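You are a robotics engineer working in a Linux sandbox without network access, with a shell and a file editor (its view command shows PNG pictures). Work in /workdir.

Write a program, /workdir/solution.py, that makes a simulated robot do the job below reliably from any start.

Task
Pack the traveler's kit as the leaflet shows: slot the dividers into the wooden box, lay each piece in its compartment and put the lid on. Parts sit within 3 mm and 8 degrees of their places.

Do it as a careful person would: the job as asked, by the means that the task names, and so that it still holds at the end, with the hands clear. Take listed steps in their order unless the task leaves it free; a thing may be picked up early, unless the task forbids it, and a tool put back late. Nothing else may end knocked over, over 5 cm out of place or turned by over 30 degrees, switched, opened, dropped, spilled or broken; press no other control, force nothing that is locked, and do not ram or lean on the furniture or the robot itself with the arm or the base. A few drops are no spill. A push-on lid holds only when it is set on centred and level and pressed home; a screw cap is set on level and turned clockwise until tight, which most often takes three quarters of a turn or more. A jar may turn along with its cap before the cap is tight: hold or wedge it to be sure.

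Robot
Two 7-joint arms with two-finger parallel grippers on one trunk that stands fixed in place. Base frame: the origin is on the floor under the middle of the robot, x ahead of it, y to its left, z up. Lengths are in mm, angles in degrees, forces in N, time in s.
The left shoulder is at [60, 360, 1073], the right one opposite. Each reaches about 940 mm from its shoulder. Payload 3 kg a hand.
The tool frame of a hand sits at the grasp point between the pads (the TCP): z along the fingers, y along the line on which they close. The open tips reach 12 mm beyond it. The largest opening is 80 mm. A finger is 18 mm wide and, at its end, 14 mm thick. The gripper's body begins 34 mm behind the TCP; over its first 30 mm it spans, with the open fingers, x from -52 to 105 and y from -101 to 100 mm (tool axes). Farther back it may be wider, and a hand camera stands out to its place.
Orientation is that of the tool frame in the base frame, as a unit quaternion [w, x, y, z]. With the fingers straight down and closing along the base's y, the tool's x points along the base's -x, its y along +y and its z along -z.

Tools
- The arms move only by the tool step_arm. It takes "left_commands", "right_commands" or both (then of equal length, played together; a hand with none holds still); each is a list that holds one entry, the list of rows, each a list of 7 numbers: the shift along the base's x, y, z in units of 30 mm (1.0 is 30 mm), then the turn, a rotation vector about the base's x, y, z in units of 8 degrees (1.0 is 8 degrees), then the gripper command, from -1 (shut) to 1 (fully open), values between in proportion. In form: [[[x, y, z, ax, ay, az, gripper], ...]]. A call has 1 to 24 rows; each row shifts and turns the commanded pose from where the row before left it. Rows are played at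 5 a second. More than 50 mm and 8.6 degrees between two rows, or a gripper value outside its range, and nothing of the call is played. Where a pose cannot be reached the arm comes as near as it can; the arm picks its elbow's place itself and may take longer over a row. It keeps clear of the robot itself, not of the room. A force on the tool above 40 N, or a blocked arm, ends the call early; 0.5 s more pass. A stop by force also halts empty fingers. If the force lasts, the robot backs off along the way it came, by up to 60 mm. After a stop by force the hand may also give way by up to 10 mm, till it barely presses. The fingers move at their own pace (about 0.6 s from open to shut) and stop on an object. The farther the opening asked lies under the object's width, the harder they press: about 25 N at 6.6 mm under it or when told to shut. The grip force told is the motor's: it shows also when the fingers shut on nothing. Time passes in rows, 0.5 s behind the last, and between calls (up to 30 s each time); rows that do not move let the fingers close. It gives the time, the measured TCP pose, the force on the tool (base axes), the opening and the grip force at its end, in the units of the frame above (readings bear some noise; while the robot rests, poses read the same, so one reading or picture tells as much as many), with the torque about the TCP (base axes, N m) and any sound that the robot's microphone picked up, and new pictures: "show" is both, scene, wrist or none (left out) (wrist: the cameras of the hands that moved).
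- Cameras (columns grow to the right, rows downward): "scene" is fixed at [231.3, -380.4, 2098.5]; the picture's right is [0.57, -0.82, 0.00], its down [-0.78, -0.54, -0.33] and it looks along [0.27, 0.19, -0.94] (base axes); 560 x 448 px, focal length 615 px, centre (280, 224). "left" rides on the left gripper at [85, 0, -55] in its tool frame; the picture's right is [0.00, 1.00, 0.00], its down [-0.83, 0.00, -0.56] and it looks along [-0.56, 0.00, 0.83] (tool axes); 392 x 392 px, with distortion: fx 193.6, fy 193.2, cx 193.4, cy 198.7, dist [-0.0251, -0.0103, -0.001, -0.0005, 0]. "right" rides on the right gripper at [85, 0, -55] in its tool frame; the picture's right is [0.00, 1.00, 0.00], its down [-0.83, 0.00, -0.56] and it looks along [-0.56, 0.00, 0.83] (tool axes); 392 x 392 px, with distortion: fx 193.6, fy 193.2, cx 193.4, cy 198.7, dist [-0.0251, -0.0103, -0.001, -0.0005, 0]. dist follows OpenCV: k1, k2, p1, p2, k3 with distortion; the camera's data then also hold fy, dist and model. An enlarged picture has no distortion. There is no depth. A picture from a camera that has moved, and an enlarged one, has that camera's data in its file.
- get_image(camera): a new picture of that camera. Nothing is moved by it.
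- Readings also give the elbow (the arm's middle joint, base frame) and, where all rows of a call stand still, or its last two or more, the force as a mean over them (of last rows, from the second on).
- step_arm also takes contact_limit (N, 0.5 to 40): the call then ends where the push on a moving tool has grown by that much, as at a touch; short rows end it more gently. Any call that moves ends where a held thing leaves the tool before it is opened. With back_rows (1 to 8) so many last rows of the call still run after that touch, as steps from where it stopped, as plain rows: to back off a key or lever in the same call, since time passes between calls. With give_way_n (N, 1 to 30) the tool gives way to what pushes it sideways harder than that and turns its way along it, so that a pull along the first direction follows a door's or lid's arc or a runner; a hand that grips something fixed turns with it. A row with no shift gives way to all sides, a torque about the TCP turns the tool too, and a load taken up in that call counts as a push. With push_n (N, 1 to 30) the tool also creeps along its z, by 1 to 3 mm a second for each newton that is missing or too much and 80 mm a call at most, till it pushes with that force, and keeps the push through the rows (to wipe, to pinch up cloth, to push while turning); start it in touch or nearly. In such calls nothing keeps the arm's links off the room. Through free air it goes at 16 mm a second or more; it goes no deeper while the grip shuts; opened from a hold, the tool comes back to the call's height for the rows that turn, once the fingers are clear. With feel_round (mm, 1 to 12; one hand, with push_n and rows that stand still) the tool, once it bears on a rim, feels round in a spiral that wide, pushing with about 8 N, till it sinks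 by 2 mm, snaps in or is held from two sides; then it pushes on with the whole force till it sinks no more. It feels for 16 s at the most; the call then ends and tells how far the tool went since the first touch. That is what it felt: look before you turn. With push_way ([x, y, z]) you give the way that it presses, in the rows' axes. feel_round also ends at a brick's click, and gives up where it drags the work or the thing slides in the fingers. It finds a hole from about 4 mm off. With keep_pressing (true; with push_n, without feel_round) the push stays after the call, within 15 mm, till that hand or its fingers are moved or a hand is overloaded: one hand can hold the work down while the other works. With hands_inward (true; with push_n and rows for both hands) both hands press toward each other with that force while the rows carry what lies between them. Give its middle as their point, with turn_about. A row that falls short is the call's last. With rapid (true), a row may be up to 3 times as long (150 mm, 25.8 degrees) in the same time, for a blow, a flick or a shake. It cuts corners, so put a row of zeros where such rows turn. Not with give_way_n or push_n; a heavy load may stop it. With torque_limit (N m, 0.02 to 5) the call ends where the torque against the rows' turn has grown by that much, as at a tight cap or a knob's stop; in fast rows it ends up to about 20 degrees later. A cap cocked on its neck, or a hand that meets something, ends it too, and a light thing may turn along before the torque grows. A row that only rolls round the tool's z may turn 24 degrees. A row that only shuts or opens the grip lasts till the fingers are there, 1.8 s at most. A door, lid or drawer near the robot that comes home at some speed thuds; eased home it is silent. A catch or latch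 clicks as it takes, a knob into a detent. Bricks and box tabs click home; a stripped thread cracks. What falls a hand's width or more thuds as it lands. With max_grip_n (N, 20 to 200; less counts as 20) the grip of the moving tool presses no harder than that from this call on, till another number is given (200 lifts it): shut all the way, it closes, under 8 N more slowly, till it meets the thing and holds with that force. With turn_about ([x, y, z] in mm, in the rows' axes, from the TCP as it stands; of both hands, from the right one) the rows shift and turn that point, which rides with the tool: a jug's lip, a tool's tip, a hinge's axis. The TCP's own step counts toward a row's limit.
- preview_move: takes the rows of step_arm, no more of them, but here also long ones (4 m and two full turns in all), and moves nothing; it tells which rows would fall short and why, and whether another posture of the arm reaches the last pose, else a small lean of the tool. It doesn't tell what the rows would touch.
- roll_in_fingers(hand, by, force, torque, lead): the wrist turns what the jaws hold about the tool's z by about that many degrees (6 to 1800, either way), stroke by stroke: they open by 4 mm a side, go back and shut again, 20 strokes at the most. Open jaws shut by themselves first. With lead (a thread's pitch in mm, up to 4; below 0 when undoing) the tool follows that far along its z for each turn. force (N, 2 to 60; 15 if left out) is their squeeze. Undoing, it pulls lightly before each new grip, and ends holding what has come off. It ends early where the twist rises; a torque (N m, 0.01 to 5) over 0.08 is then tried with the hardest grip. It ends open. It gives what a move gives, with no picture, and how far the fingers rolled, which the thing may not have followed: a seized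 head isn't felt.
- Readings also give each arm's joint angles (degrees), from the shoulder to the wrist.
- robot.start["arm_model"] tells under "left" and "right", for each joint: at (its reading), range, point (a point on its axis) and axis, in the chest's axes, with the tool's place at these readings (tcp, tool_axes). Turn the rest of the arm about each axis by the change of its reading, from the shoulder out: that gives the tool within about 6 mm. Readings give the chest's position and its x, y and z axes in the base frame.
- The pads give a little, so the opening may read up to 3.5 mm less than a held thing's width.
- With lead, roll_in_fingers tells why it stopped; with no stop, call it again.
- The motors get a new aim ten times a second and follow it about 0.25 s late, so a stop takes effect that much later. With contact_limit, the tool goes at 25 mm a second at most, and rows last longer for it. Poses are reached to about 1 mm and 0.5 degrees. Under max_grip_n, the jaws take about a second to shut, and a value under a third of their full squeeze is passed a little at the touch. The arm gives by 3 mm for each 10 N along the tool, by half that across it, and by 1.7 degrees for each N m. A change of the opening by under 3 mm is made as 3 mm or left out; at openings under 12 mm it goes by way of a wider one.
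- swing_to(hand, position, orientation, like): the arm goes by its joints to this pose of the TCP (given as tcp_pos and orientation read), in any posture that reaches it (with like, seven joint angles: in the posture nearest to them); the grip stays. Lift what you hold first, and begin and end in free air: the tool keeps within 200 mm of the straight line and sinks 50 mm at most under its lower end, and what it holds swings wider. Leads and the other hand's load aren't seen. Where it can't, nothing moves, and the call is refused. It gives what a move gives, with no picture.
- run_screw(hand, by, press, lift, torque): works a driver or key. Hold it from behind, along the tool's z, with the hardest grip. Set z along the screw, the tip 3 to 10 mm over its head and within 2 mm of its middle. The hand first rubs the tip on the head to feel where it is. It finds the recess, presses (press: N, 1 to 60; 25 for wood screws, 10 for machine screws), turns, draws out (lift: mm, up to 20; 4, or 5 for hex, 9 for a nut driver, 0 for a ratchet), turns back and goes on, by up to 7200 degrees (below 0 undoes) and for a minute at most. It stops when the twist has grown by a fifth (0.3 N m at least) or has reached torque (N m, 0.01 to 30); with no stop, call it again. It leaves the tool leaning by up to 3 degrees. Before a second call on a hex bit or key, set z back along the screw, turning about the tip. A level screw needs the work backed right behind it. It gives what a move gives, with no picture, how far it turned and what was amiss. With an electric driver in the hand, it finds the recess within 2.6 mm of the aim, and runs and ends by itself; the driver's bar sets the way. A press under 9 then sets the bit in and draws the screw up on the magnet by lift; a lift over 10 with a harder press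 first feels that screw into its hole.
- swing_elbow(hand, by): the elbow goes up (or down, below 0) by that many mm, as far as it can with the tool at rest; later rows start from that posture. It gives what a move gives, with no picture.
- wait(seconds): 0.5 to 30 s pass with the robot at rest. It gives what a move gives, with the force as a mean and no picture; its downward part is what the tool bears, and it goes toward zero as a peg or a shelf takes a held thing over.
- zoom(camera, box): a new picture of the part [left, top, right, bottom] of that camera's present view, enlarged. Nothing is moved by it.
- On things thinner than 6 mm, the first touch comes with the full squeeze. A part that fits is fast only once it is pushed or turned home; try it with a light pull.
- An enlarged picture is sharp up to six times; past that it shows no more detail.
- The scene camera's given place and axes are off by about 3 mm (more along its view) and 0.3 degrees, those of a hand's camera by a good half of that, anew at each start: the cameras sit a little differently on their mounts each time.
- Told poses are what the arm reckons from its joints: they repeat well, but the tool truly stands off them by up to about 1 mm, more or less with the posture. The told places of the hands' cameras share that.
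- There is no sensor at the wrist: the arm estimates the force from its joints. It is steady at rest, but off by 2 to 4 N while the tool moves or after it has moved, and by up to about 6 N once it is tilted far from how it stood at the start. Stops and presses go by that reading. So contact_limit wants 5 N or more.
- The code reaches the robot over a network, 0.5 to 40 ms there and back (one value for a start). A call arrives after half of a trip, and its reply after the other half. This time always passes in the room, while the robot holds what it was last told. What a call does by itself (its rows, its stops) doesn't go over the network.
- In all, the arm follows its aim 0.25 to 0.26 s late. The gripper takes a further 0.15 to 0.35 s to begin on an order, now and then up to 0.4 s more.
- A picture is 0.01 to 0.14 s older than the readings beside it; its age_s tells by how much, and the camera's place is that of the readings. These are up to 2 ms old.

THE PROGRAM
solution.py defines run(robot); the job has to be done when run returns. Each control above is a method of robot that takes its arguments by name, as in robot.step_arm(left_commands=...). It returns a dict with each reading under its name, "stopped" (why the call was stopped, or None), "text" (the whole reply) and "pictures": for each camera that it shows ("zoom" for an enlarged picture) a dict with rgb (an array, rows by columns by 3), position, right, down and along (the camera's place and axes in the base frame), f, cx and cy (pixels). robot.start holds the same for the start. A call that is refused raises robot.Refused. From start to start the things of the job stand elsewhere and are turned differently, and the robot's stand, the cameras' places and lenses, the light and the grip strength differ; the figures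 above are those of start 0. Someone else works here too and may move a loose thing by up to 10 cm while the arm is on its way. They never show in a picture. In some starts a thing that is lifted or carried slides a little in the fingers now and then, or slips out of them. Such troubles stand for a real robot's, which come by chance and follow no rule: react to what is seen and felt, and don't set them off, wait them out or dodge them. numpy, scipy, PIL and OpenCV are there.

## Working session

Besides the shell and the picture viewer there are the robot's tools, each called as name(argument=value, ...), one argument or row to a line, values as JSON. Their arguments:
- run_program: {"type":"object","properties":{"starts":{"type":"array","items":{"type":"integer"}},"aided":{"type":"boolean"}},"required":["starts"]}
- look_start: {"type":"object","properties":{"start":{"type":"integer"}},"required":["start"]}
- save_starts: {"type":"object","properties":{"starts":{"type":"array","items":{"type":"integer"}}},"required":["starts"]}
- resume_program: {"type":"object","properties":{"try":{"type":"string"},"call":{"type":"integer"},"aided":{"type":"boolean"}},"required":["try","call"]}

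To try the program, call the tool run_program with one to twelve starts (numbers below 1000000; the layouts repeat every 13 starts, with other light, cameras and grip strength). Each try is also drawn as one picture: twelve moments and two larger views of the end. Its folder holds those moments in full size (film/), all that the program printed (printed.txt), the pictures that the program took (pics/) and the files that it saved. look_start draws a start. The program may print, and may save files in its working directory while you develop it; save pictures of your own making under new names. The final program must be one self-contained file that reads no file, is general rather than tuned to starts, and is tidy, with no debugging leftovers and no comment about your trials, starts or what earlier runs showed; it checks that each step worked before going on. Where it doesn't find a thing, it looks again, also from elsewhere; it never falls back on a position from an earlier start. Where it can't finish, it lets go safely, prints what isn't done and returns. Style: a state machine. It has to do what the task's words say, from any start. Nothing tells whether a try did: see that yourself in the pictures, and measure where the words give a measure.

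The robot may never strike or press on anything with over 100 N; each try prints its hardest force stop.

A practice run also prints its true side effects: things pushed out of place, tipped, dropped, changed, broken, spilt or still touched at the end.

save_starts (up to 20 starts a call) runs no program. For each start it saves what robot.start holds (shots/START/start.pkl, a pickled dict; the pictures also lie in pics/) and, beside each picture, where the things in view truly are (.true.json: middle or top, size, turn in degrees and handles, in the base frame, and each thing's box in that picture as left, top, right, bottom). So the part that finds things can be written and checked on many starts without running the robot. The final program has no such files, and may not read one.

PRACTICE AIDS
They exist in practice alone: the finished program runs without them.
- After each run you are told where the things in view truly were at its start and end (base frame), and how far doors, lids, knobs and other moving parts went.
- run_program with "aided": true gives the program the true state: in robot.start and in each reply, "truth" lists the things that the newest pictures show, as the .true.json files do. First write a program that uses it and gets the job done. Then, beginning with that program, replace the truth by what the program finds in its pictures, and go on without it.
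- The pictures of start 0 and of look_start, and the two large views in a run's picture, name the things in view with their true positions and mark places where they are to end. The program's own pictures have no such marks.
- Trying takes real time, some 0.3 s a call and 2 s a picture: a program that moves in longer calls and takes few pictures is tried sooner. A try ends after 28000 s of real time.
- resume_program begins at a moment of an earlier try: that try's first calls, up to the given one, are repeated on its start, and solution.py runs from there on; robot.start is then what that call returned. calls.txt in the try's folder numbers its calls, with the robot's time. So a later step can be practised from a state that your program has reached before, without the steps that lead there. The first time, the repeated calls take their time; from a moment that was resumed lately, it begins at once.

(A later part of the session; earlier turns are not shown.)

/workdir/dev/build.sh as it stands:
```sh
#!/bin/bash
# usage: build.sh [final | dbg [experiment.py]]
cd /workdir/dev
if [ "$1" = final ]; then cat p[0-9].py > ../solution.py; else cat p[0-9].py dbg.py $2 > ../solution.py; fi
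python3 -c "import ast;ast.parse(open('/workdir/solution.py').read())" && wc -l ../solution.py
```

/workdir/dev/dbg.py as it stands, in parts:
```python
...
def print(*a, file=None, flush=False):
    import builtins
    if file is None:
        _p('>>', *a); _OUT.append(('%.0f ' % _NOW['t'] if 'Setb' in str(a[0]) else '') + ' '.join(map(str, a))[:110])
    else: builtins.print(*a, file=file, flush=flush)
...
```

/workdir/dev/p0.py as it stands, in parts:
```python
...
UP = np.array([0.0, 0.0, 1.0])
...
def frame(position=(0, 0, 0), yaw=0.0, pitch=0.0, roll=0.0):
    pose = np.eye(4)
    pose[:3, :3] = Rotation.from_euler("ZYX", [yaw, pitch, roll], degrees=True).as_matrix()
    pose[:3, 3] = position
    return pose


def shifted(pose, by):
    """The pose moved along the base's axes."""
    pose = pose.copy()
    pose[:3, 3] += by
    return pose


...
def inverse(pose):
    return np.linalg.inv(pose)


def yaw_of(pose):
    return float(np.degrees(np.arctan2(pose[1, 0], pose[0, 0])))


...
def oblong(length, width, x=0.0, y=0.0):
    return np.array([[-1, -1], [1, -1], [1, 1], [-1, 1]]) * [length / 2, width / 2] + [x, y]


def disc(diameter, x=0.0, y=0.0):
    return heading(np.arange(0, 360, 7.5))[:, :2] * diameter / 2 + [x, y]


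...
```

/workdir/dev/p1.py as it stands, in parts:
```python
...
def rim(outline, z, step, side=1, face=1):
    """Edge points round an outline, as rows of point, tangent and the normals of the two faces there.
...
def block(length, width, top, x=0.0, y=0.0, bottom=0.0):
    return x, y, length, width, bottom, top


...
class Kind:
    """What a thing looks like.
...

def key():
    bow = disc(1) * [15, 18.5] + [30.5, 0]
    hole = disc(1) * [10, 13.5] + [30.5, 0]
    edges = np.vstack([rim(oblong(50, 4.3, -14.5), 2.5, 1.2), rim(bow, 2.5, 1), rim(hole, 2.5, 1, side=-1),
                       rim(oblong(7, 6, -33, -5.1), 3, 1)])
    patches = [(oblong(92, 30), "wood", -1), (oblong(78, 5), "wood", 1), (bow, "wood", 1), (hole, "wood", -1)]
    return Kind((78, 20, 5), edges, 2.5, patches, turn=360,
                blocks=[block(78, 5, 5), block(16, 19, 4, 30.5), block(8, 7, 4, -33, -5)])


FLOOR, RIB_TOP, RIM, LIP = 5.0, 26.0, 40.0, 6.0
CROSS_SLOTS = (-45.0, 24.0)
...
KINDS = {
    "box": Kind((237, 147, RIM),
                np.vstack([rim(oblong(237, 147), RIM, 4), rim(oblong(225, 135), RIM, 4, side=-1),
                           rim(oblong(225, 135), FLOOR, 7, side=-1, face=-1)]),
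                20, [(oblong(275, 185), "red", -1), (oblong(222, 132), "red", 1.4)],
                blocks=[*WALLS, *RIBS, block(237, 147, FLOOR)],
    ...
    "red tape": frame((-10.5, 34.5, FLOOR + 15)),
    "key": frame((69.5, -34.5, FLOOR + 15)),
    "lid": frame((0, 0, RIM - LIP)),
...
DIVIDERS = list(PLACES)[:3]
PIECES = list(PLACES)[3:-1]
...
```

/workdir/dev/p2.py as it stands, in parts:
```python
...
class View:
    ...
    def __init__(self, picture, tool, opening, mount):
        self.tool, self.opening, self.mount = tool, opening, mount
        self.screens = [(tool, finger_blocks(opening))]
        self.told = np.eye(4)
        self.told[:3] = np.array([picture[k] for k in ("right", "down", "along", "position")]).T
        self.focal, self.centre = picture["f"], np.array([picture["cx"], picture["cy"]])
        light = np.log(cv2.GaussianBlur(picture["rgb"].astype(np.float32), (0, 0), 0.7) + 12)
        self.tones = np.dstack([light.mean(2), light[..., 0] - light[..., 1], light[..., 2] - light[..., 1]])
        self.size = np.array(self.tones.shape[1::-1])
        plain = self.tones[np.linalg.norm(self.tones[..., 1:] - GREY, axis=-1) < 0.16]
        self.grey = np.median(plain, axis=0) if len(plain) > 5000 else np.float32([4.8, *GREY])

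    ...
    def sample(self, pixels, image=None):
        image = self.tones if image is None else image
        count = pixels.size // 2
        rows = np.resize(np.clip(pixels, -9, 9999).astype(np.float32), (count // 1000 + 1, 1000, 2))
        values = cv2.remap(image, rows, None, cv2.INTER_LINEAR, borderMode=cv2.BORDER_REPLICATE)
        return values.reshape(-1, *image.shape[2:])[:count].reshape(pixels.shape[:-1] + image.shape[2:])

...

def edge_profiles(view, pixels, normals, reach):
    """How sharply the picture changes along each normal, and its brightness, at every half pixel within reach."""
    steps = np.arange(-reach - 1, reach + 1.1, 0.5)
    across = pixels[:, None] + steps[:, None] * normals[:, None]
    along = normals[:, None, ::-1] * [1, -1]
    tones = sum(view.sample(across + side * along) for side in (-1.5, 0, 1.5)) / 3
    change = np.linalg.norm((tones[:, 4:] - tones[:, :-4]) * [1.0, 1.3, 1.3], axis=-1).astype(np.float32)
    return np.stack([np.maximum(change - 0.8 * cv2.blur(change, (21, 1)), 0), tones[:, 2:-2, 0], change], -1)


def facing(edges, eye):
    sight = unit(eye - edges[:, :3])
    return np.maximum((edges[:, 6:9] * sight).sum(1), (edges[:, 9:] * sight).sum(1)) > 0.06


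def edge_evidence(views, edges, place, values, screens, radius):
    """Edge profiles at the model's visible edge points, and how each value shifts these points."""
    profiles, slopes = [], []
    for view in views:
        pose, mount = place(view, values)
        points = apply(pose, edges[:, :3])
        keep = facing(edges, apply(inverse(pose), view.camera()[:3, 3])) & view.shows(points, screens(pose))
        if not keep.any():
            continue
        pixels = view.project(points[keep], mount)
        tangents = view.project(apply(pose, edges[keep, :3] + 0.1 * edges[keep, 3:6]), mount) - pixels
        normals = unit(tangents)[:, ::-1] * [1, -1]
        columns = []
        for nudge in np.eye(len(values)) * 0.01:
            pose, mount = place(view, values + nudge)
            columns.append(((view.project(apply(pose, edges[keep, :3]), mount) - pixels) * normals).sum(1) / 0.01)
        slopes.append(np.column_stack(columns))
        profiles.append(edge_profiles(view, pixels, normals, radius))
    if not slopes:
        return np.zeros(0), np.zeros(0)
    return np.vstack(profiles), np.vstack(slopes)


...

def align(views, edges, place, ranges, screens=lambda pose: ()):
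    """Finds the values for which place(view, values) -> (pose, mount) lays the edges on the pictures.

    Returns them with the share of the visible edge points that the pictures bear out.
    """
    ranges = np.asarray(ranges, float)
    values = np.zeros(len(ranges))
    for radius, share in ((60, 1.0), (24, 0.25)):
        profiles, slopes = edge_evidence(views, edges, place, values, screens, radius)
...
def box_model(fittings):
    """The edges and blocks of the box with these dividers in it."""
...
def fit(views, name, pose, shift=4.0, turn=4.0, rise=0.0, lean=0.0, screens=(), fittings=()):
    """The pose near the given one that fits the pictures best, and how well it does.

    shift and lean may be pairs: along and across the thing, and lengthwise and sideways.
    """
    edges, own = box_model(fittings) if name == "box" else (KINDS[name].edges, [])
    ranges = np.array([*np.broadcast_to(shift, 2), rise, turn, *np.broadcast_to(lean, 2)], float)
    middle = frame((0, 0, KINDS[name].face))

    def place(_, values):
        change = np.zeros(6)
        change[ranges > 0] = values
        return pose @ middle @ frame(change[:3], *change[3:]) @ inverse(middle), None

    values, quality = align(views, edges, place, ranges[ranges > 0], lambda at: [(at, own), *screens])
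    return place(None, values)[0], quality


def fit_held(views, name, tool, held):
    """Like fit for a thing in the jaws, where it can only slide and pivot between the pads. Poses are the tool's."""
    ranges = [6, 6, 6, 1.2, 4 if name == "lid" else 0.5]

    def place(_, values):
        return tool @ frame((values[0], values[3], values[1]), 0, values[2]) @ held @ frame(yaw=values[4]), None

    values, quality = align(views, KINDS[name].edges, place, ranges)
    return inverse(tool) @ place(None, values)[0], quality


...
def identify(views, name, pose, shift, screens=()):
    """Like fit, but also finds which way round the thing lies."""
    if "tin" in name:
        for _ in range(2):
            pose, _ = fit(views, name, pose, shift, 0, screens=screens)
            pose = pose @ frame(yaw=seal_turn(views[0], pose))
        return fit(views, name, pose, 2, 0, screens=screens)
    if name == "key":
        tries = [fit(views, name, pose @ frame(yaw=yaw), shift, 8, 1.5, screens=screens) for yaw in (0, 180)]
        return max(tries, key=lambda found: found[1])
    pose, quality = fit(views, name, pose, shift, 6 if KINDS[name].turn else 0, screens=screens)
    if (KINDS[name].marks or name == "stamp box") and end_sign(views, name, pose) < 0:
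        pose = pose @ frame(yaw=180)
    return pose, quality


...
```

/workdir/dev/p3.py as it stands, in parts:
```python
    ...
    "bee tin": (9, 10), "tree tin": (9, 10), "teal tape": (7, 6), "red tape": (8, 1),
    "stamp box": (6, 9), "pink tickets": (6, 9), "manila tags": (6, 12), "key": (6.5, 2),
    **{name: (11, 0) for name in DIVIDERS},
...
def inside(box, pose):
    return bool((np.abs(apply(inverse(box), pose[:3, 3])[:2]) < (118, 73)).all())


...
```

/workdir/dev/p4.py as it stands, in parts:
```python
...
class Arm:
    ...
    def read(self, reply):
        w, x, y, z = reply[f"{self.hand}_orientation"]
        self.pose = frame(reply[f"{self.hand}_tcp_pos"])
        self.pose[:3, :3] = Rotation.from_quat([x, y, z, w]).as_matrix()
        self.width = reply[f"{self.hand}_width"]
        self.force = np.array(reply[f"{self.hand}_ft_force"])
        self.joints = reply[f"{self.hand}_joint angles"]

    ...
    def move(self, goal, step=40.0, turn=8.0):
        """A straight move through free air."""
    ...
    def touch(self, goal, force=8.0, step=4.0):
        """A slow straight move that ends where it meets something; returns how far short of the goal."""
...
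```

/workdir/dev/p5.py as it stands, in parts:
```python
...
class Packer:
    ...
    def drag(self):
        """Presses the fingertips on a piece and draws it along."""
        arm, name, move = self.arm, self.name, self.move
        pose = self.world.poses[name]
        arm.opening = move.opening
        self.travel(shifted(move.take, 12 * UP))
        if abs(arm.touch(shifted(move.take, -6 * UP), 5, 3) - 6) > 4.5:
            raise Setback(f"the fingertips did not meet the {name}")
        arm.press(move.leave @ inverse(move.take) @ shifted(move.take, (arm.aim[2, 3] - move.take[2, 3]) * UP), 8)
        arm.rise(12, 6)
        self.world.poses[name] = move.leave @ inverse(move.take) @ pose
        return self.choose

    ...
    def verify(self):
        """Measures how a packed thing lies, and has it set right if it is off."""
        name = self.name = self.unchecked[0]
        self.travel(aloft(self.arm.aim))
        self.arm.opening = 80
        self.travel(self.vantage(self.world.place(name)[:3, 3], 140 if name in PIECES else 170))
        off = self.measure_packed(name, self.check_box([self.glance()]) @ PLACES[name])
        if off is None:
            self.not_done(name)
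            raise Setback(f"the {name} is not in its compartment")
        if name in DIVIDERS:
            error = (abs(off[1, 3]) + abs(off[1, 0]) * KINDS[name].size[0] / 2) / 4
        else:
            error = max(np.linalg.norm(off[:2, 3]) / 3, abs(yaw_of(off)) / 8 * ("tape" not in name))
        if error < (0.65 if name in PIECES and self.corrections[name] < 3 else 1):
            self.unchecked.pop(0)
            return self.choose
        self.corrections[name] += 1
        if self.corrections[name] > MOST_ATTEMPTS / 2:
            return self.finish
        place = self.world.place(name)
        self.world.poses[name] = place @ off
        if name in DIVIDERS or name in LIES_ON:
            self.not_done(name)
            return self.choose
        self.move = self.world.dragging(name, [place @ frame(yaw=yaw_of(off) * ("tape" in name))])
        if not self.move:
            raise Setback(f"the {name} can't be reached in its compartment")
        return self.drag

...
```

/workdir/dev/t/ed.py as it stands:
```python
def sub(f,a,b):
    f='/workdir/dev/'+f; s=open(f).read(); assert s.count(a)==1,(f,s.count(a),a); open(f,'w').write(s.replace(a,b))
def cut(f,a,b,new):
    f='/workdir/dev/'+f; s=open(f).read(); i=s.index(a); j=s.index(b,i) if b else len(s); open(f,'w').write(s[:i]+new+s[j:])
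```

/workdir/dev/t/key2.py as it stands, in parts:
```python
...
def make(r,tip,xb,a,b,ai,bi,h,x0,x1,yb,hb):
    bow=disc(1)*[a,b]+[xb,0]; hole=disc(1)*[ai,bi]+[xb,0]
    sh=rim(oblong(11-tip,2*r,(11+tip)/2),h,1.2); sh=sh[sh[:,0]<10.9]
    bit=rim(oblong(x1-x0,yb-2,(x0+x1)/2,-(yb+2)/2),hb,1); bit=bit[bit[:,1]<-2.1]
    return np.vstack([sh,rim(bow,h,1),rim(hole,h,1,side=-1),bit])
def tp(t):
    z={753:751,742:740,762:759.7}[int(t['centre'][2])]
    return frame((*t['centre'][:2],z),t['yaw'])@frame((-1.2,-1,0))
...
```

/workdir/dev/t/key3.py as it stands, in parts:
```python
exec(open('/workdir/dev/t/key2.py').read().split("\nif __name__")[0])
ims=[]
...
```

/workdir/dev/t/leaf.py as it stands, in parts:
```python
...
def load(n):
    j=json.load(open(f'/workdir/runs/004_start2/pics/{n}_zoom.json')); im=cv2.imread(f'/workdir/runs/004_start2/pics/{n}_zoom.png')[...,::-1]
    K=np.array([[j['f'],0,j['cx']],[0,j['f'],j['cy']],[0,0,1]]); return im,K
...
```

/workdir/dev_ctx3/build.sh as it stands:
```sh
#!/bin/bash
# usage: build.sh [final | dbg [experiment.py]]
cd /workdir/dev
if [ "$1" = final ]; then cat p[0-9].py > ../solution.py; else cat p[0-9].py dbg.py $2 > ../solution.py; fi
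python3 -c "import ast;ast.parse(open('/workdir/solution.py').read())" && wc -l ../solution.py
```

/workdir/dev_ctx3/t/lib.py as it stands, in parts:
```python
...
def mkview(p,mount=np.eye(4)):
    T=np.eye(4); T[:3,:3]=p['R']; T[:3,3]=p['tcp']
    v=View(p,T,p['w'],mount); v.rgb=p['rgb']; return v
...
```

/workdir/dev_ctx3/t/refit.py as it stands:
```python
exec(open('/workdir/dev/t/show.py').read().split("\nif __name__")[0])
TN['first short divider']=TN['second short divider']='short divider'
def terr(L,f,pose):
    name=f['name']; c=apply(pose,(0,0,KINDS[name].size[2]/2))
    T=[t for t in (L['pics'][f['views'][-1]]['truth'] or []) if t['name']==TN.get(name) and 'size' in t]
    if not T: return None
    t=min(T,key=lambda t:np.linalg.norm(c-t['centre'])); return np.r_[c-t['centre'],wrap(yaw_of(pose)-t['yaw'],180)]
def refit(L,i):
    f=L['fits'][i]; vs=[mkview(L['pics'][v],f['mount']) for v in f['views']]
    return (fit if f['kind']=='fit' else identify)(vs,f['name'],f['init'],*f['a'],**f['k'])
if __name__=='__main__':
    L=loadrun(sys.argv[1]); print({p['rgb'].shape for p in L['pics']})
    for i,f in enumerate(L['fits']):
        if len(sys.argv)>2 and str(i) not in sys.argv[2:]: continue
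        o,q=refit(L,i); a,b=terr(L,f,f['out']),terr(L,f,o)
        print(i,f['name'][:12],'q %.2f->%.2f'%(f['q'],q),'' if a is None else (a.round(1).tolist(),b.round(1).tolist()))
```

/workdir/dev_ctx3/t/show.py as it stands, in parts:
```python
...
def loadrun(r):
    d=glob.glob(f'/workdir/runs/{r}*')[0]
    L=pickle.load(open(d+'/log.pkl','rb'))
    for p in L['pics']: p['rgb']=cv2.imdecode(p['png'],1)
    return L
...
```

View /workdir/view/a.png

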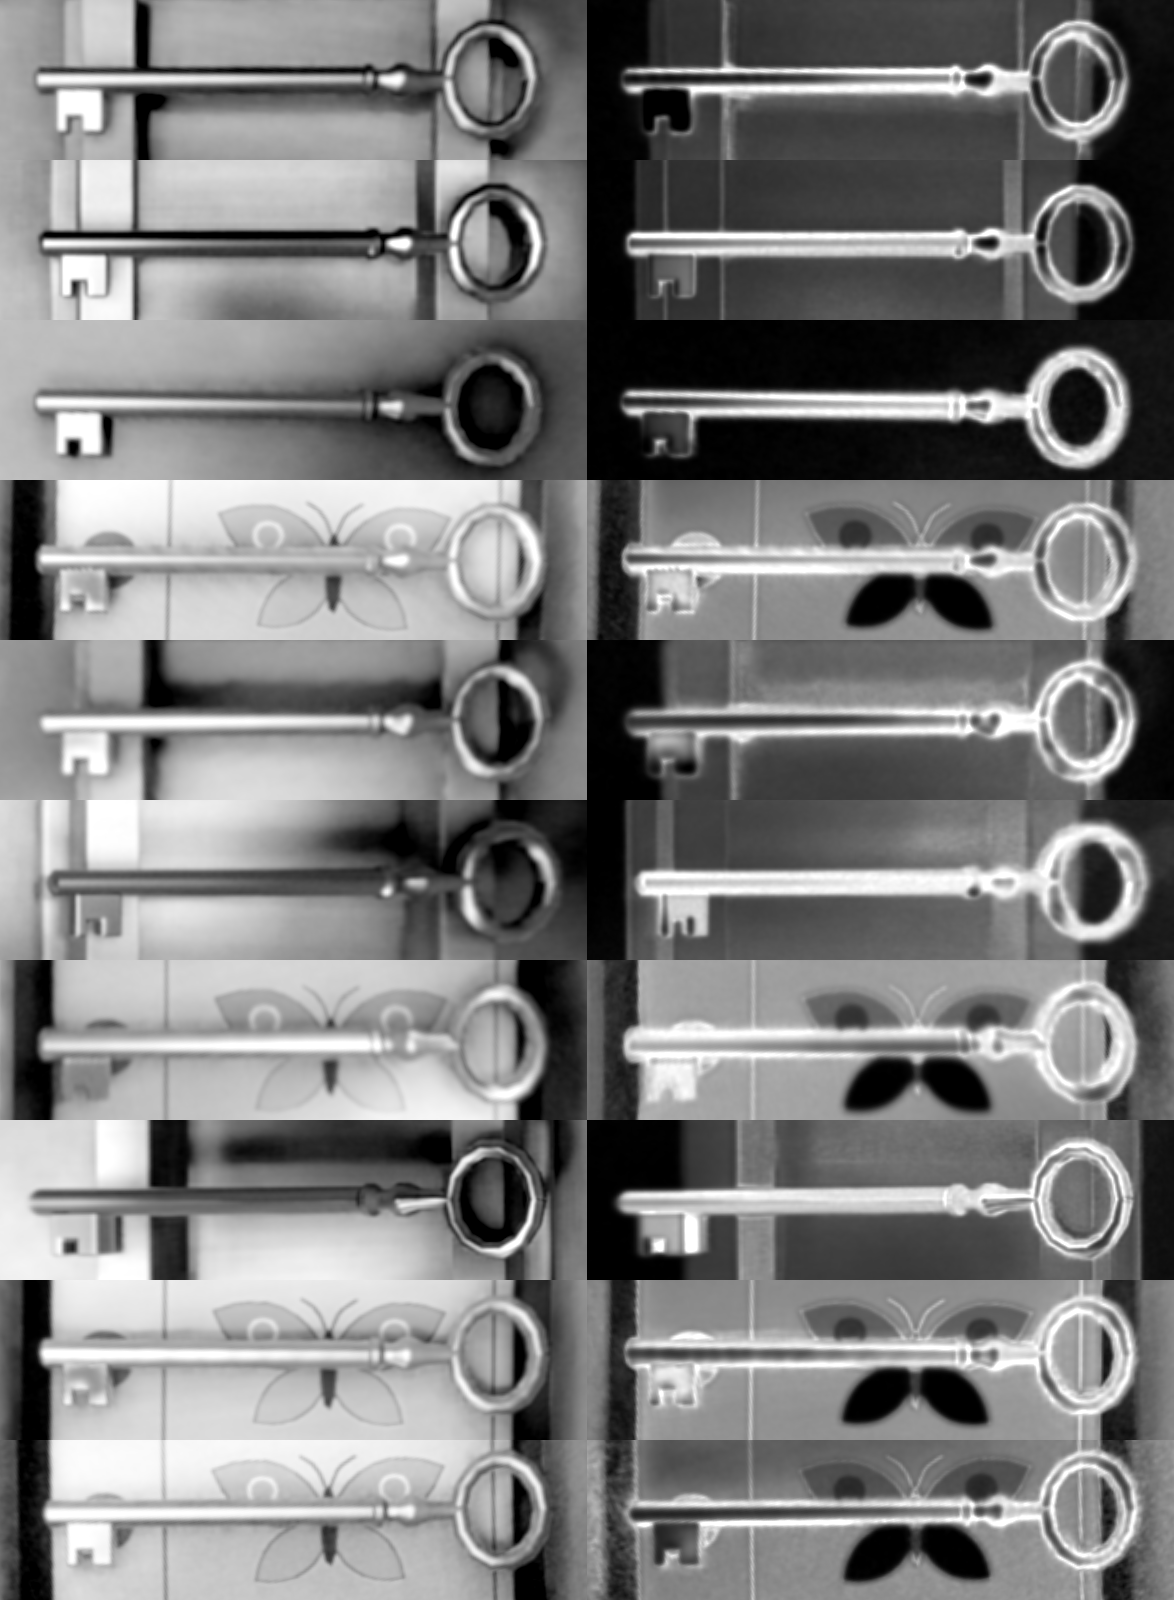

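```bash
cd /workdir && python3 - <<'EOF'
exec(open('/workdir/dev/t/ed.py').read())
cut('p2.py','def edge_profiles','def facing','''def edge_profiles(view, pixels, normals, reach, brass):
    """How sharply the picture changes along each normal, and its brightness, at every half pixel within reach.

    Brass glints, so there only a change to a deeper yellow counts.
    """
    steps = np.arange(-reach - 1, reach + 1.1, 0.5)
    across = pixels[:, None] + steps[:, None] * normals[:, None]
    along = normals[:, None, ::-1] * [1, -1]
    tones = sum(view.sample(across + side * along) for side in (-1.5, 0, 1.5)) / 3
    change = (tones[:, 4:] - tones[:, :-4]) * np.float32([1.0, 1.3, 1.3])
    change = np.maximum(-1.5 * change[..., 2], 0) if brass else np.linalg.norm(change, axis=-1)
    return np.stack([np.maximum(change - 0.8 * cv2.blur(change, (21, 1)), 0), tones[:, 2:-2, 0], change], -1)


''')
sub('p2.py','def edge_evidence(views, edges, place, values, screens, radius):','def edge_evidence(views, edges, place, values, screens, radius, brass):')
sub('p2.py','edge_profiles(view, pixels, normals, radius))','edge_profiles(view, pixels, normals, radius, brass))')
sub('p2.py','def align(views, edges, place, ranges, screens=lambda pose: ()):','def align(views, edges, place, ranges, screens=lambda pose: (), brass=False):')
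s=open('/workdir/dev/p2.py').read().replace('edge_evidence(views, edges, place, values, screens, radius)\n','edge_evidence(views, edges, place, values, screens, radius, brass)\n'); open('/workdir/dev/p2.py','w').write(s)
sub('p2.py','lambda at: [(at, own), *screens])','lambda at: [(at, own), *screens], name == "key")')
sub('p2.py','align(views, KINDS[name].edges, place, ranges)\n','align(views, KINDS[name].edges, place, ranges, brass=name == "key")\n')
sub('t/key2.py',"rim(hole,h,1,side=-1),bit])","rim(hole[::-1],h,1),bit])")
sub('t/key2.py',"bit=rim(oblong(x1-x0,yb-2,(x0+x1)/2,-(yb+2)/2),hb,1); bit=bit[bit[:,1]<-2.1]","bit=rim(oblong(x1-x0,yb-2,(x0+x1)/2,-(yb+2)/2),hb,1); bit=bit[bit[:,1]<-2.1]")
EOF
time python3 dev/t/key2.py
```

```text
018_start1 753 0.74 [-0.7  0.1  0.   0. ]
018_start1 753 0.74 [-0.6 -0.1  0.   0. ]
018_start1 753 0.8 [-0.1 -0.5  0.   0.1]
018_start1 742 0.85 [-0.8 -0.8  0.  -0.7]
018_start1 742 0.64 [-1.6 -1.3  0.  -0.8]
018_start1 762 0.62 [ 0.2 -0.1  0.  -0.1]
018_start9 753 0.71 [ 0.4 -0.2  0.   0.2]
018_start9 753 0.77 [ 1.2 -0.3  0.   0.1]
018_start9 762 0.58 [-0.  -0.3  0.   0.5]
018_start9 762 0.54 [-0.4  0.1  0.   0.9]
016_start4 753 0.83 [0.4 0.5 0.  0.4]
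016_start4 753 0.71 [-0.2 -0.   0.   0.3]
016_start4 762 0.79 [ 0.3  0.8  0.  -0.1]
015_start2 753 0.84 [0.2 1.2 0.  0.3]
015_start2 753 0.78 [0.3 0.6 0.  0.2]
015_start2 762 0.82 [1.  1.3 0.  0.4]
0.73523126698061
0.4 [1.95, -37.7, 30.1, 15.4, 18.0, 9.2, 12.2, 2.2, -34.5, -27.7, 7.8, 4.0] 0.792
0.2 [1.95, -38.1, 30.1, 15.4, 18.0, 9.2, 12.2, 2.2, -34.5, -27.7, 7.8, 4.0] 0.798
018_start1 753 0.86 [-0.7  0.1  0.  -0. ]
018_start1 753 0.84 [-0.6 -0.1  0.  -0.1]
018_start1 753 0.96 [-0.  -0.5  0.   0.1]
018_start1 742 0.84 [-0.7 -0.8  0.  -0.7]
018_start1 742 0.8 [-1.1 -1.2  0.  -0.6]
018_start1 762 0.73 [-0.1 -0.1  0.  -0.2]
018_start9 753 0.8 [ 0.4 -0.2  0.   0.2]
018_start9 753 0.84 [ 1.8 -0.3  0.   0.1]
018_start9 762 0.71 [ 0.2 -0.5  0.   0.1]
018_start9 762 0.57 [-0.1 -0.1  0.   0.3]
016_start4 753 0.87 [0.4 0.5 0.  0.3]
016_start4 753 0.82 [-0.  -0.   0.   0.4]
016_start4 762 0.78 [ 0.3  0.8  0.  -0. ]
015_start2 753 0.87 [0.2 1.2 0.  0.3]
015_start2 753 0.7 [0.2 0.6 0.  0.2]
015_start2 762 0.79 [0.9 1.3 0.  0.4]
real	0m34.658s
user	1m5.893s
sys	0m0.130s
```

```bash
cd /workdir && python3 - <<'EOF'
exec(open('/workdir/dev/t/ed.py').read())
cut('p1.py','def key():','FLOOR, RIB_TOP','''def key():
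    bow = disc(1) * [15.4, 18] + [30.1, 0]
    hole = disc(1)[::-1] * [9.2, 12.2] + [30.1, 0]
    shaft, bit = rim(oblong(49, 3.9, -13.4), 2.2, 1.2), rim(oblong(6.8, 5.8, -31.1, -4.9), 4, 1)
    edges = np.vstack([shaft[shaft[:, 6] < 0.5], bit[bit[:, 7] < 0.5], rim(bow, 2.2, 1), rim(hole, 2.2, 1)])
    patches = [(oblong(92, 30), "wood", -1), (oblong(76, 5), "wood", 1), (bow, "wood", 1), (hole, "wood", -1)]
    return Kind((76, 18, 4.5), edges, 2.2, patches, turn=360,
                blocks=[block(76, 5, 4.5), block(16, 19, 4, 30.1), block(8, 7, 4.5, -31, -5)])


''')
sub('p1.py','frame((69.5, -34.5, FLOOR + 15))','frame((69.5, -34.5, FLOOR + 14.7))')
sub('p2.py','shift, 8, 1.5, screens=screens) for yaw','shift, 8, screens=screens) for yaw')
sub('p3.py','"key": (6.5, 2)','"key": (6, 2)')
EOF
cat > dev/t/key4.py <<'EOF'
exec(open('/workdir/dev/t/key2.py').read().split("\nif __name__")[0])
rng=np.random.default_rng(1)
for v,t,f,r in C:
    o=[]
    for k in range(3):
        p,q=identify([v],'key',tp(t)@frame((*rng.uniform(-5,5,2),0),rng.uniform(-6,6)+180*(k%2)),7); d=inverse(tp(t))@p
        o.append('%.2f %s'%(q,np.round([*d[:2,3],yaw_of(d)],1)))
    p,q=fit([v],'key',tp(t)@frame(yaw=180),7,8)
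    print(r,int(t['centre'][2]),*o,'wrong way %.2f'%q)
EOF
python3 dev/t/key4.py
```

```text
018_start1 753 0.85 [-0.7  0.1 -0. ] 0.85 [-0.7  0.1 -0. ] 0.85 [-0.7  0.1 -0. ] wrong way 0.34
018_start1 753 0.84 [-0.6 -0.1 -0.1] 0.84 [-0.6 -0.1 -0.1] 0.84 [-0.6 -0.1 -0.1] wrong way 0.34
018_start1 753 0.95 [-0.  -0.5  0.1] 0.95 [-0.  -0.5  0.1] 0.94 [-0.  -0.5  0.1] wrong way 0.35
018_start1 742 0.83 [-0.8 -0.8 -0.7] 0.83 [-0.8 -0.8 -0.7] 0.83 [-0.8 -0.8 -0.7] wrong way 0.30
018_start1 742 0.79 [-1.2 -1.2 -0.6] 0.79 [-1.2 -1.2 -0.6] 0.79 [-1.2 -1.2 -0.6] wrong way 0.33
018_start1 762 0.73 [-0.1 -0.1 -0.2] 0.74 [-0.1 -0.1 -0.2] 0.73 [-0.1 -0.1 -0.2] wrong way 0.26
018_start9 753 0.79 [ 0.4 -0.2  0.2] 0.79 [ 0.4 -0.2  0.2] 0.79 [ 0.4 -0.2  0.2] wrong way 0.37
018_start9 753 0.83 [ 1.8 -0.3  0.1] 0.83 [ 1.8 -0.3  0.1] 0.83 [ 1.8 -0.3  0.1] wrong way 0.25
018_start9 762 0.70 [ 0.2 -0.5  0. ] 0.68 [ 0.2 -0.4  0.1] 0.70 [ 0.2 -0.5  0. ] wrong way 0.37
018_start9 762 0.55 [-0.1 -0.1  0.3] 0.55 [-0.1 -0.1  0.3] 0.60 [-0.1 -0.1  0.2] wrong way 0.30
016_start4 753 0.87 [0.4 0.5 0.3] 0.87 [0.4 0.5 0.3] 0.87 [0.4 0.5 0.3] wrong way 0.34
016_start4 753 0.83 [-0.  -0.   0.4] 0.83 [-0.  -0.   0.4] 0.82 [-0.  -0.   0.4] wrong way 0.34
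016_start4 762 0.79 [ 0.3  0.8 -0. ] 0.79 [ 0.3  0.8 -0. ] 0.79 [ 0.3  0.8 -0. ] wrong way 0.33
015_start2 753 0.86 [0.2 1.2 0.3] 0.87 [0.2 1.2 0.3] 0.87 [0.2 1.2 0.3] wrong way 0.40
015_start2 753 0.70 [0.2 0.6 0.2] 0.69 [0.2 0.6 0.2] 0.69 [0.2 0.6 0.2] wrong way 0.40
015_start2 762 0.79 [0.9 1.3 0.4] 0.79 [0.9 1.3 0.4] 0.59 [-1.   1.2  0.1] wrong way 0.38
```

```bash
cd /workdir && python3 - <<'EOF'
exec(open('/workdir/dev/t/ed.py').read())
sub('p2.py','''        return max(tries, key=lambda found: found[1])
    pose, quality''','''        return fit(views, name, max(tries, key=lambda found: found[1])[0], 3, 2, screens=screens)
    pose, quality''')
sub('p5.py','''        if "tin" in name:
            pose, quality = identify''','''        if "tin" in name or name == "key":
            pose, quality = identify''')
EOF
cat > dev/t/bias.py <<'EOF'
exec(open('/workdir/dev/t/refit.py').read().split("\nif __name__")[0])
def pairs(runs):
    out=[]
    for r in runs:
        L=loadrun(r); F=L['fits']
        for a,b in zip(F,F[1:]):
            if a['name']=='box' and b['name'] in PIECES and b['kind']!='held' and L['pics'][a['views'][0]]['t']==L['pics'][b['views'][0]]['t'] and b['q']>.5 and inside(a['out'],b['out']):
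                out.append((r,L,a,b))
    return out
def rad(L,f,pose):
    e=terr(L,f,pose); p=L['pics'][f['views'][0]]
    if e is None: return np.full(3,np.nan)
    return np.array([-e[:3]@p['R'][:,0],e[:3]@p['R'][:,1],e[2]])
if __name__=='__main__':
    P=pairs(['018_start1','018_start9','016_start4','015_start2','014'])
    by={}
    for r,L,a,b in P:
        ea,eb=rad(L,a,a['out']),rad(L,b,b['out']); by.setdefault(r,[]).append([*ea,*eb]); by.setdefault(b['name'],[]).append([*ea,*eb])
    for k,v in sorted(by.items()): v=np.array(v); print(k[:10].ljust(10),len(v),np.nanmean(v,0).round(1),'diff',np.nanmean(v[:,3:5]-v[:,:2],0).round(1),np.nanstd(v[:,3:5]-v[:,:2],0).round(1))
EOF
python3 dev/t/bias.py
```

```text
015_start2 8 [ 0.7 -0.6 -0.1  1.8 -0.2 -1.2] diff [1.  0.3] [0.7 0.7]
016_start4 10 [-0.8 -0.6 -0.2  0.  -0.1 -0.1] diff [0.9 0.5] [0.5 0.3]
018_start1 15 [-1.   0.3  0.1 -0.6  0.8  0.2] diff [0.5 0.6] [0.6 0.6]
018_start9 14 [-0.3 -0.3  0.2  0.2  0.1  0.3] diff [0.6 0.4] [0.4 0.4]
bee tin    7 [-0.2 -0.1  0.2  0.2  0.1  0.3] diff [0.5 0.2] [0.4 0.4]
key        2 [-0.5 -0.4  0.  -0.7  1.6 -0.9] diff [-0.2  2. ] [0.8 0. ]
manila tag 8 [-0.6 -0.2  0.1  0.3  0.2  0.1] diff [0.9 0.4] [0.7 0.2]
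pink ticke 7 [-0.6 -0.5  0.   0.3  0.1 -0.4] diff [0.9 0.5] [0.5 0.4]
red tape   7 [-0.8 -0.3 -0.3  0.   0.1  0.2] diff [0.8 0.4] [0.4 0.3]
stamp box  7 [-0.4 -0.2 -0.   0.3  0.  -0.5] diff [0.8 0.2] [0.4 0.5]
teal tape  4 [ 0.  -0.2 -0.1  0.7  0.2  0.2] diff [0.7 0.4] [0.3 0.1]
tree tin   5 [-0.5 -0.2  0.2 -0.1  0.7  0.2] diff [0.4 0.8] [0.6 0.5]
```

```bash
cd /workdir && python3 - <<'EOF'
exec(open('/workdir/dev/t/ed.py').read())
sub('p2.py','np.array([picture["cx"], picture["cy"]])','np.array([picture["cx"], picture["cy"]]) - 0.5')
sub('t/bias.py',"ea,eb=rad(L,a,a['out']),rad(L,b,b['out'])","""V=lambda f:[mkview(L['pics'][v],f['mount']) for v in f['views']]
        A=fit(V(a),'box',a['out'],*a['a'],**a['k'])[0]; B=fit(V(b),b['name'],A@inverse(a['out'])@b['out'],2,2*bool(KINDS[b['name']].turn),screens=[(A,box_model(DIVIDERS)[1])])[0]
        ea,eb=rad(L,a,A),rad(L,b,B)""")
EOF
python3 dev/t/bias.py; python3 - <<'EOF'
import pickle
L=pickle.load(open('/workdir/runs/018_start1/log.pkl','rb'))
for p in L['pics'][:30:4]: print({k:p[k] for k in ('f','cx','cy')})
EOF
```

```text
015_start2 8 [ 1.1 -0.1  0.2  1.8 -0.3 -0.8] diff [ 0.7 -0.2] [0.7 0.4]
016_start4 10 [-0.4 -0.2  0.1  0.1 -0.   0.2] diff [0.6 0.1] [0.5 0.3]
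018_start1 15 [-0.7  0.7  0.5 -0.5  0.8  0.6] diff [0.2 0.1] [0.5 0.4]
018_start9 14 [0.  0.2 0.6 0.2 0.2 0.7] diff [ 0.2 -0. ] [0.4 0.5]
bee tin    7 [0.1 0.4 0.6 0.3 0.2 0.6] diff [ 0.1 -0.2] [0.4 0.4]
key        2 [-0.2  0.1  0.4 -0.4  0.5 -0.5] diff [-0.2  0.4] [0.5 0. ]
manila tag 8 [-0.2  0.3  0.5  0.4  0.3  0.5] diff [0.6 0. ] [0.7 0.2]
pink ticke 7 [-0.2 -0.   0.4  0.3  0.2 -0.1] diff [0.5 0.2] [0.5 0.4]
red tape   7 [-0.4  0.2  0.1  0.   0.1  0.5] diff [ 0.4 -0. ] [0.3 0.3]
stamp box  7 [-0.1  0.3  0.4  0.4  0.1 -0.1] diff [ 0.4 -0.3] [0.4 0.6]
teal tape  4 [0.4 0.3 0.2 0.7 0.3 0.6] diff [ 0.3 -0. ] [0.3 0.2]
tree tin   5 [-0.1  0.3  0.6 -0.1  0.8  0.6] diff [0.1 0.5] [0.6 0.4]
{'f': 308.6, 'cx': 196.1, 'cy': 340.0}
{'f': 231.9, 'cx': 233.8, 'cy': 268.9}
{'f': 159.5, 'cx': 190.2, 'cy': 198.3}
{'f': 391.6, 'cx': 194.1, 'cy': 425.8}
{'f': 159.5, 'cx': 190.2, 'cy': 198.3}
{'f': 389.5, 'cx': 195.2, 'cy': 423.6}
{'f': 159.5, 'cx': 190.2, 'cy': 198.3}
{'f': 389.8, 'cx': 197.4, 'cy': 423.6}
```

```bash
cd /workdir && python3 - <<'EOF'
exec(open('/workdir/dev/t/ed.py').read())
sub('p5.py','if abs(arm.touch(shifted(move.take, -6 * UP), 5, 3) - 6) > 4.5:','if not 1.5 < arm.touch(shifted(move.take, -12 * UP), 5, 3) < 16.5:')
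sub('p5.py','if error < (0.65 if','if error < (0.6 if')
EOF
dev/build.sh dbg
```

```text
1844 ../solution.py
```

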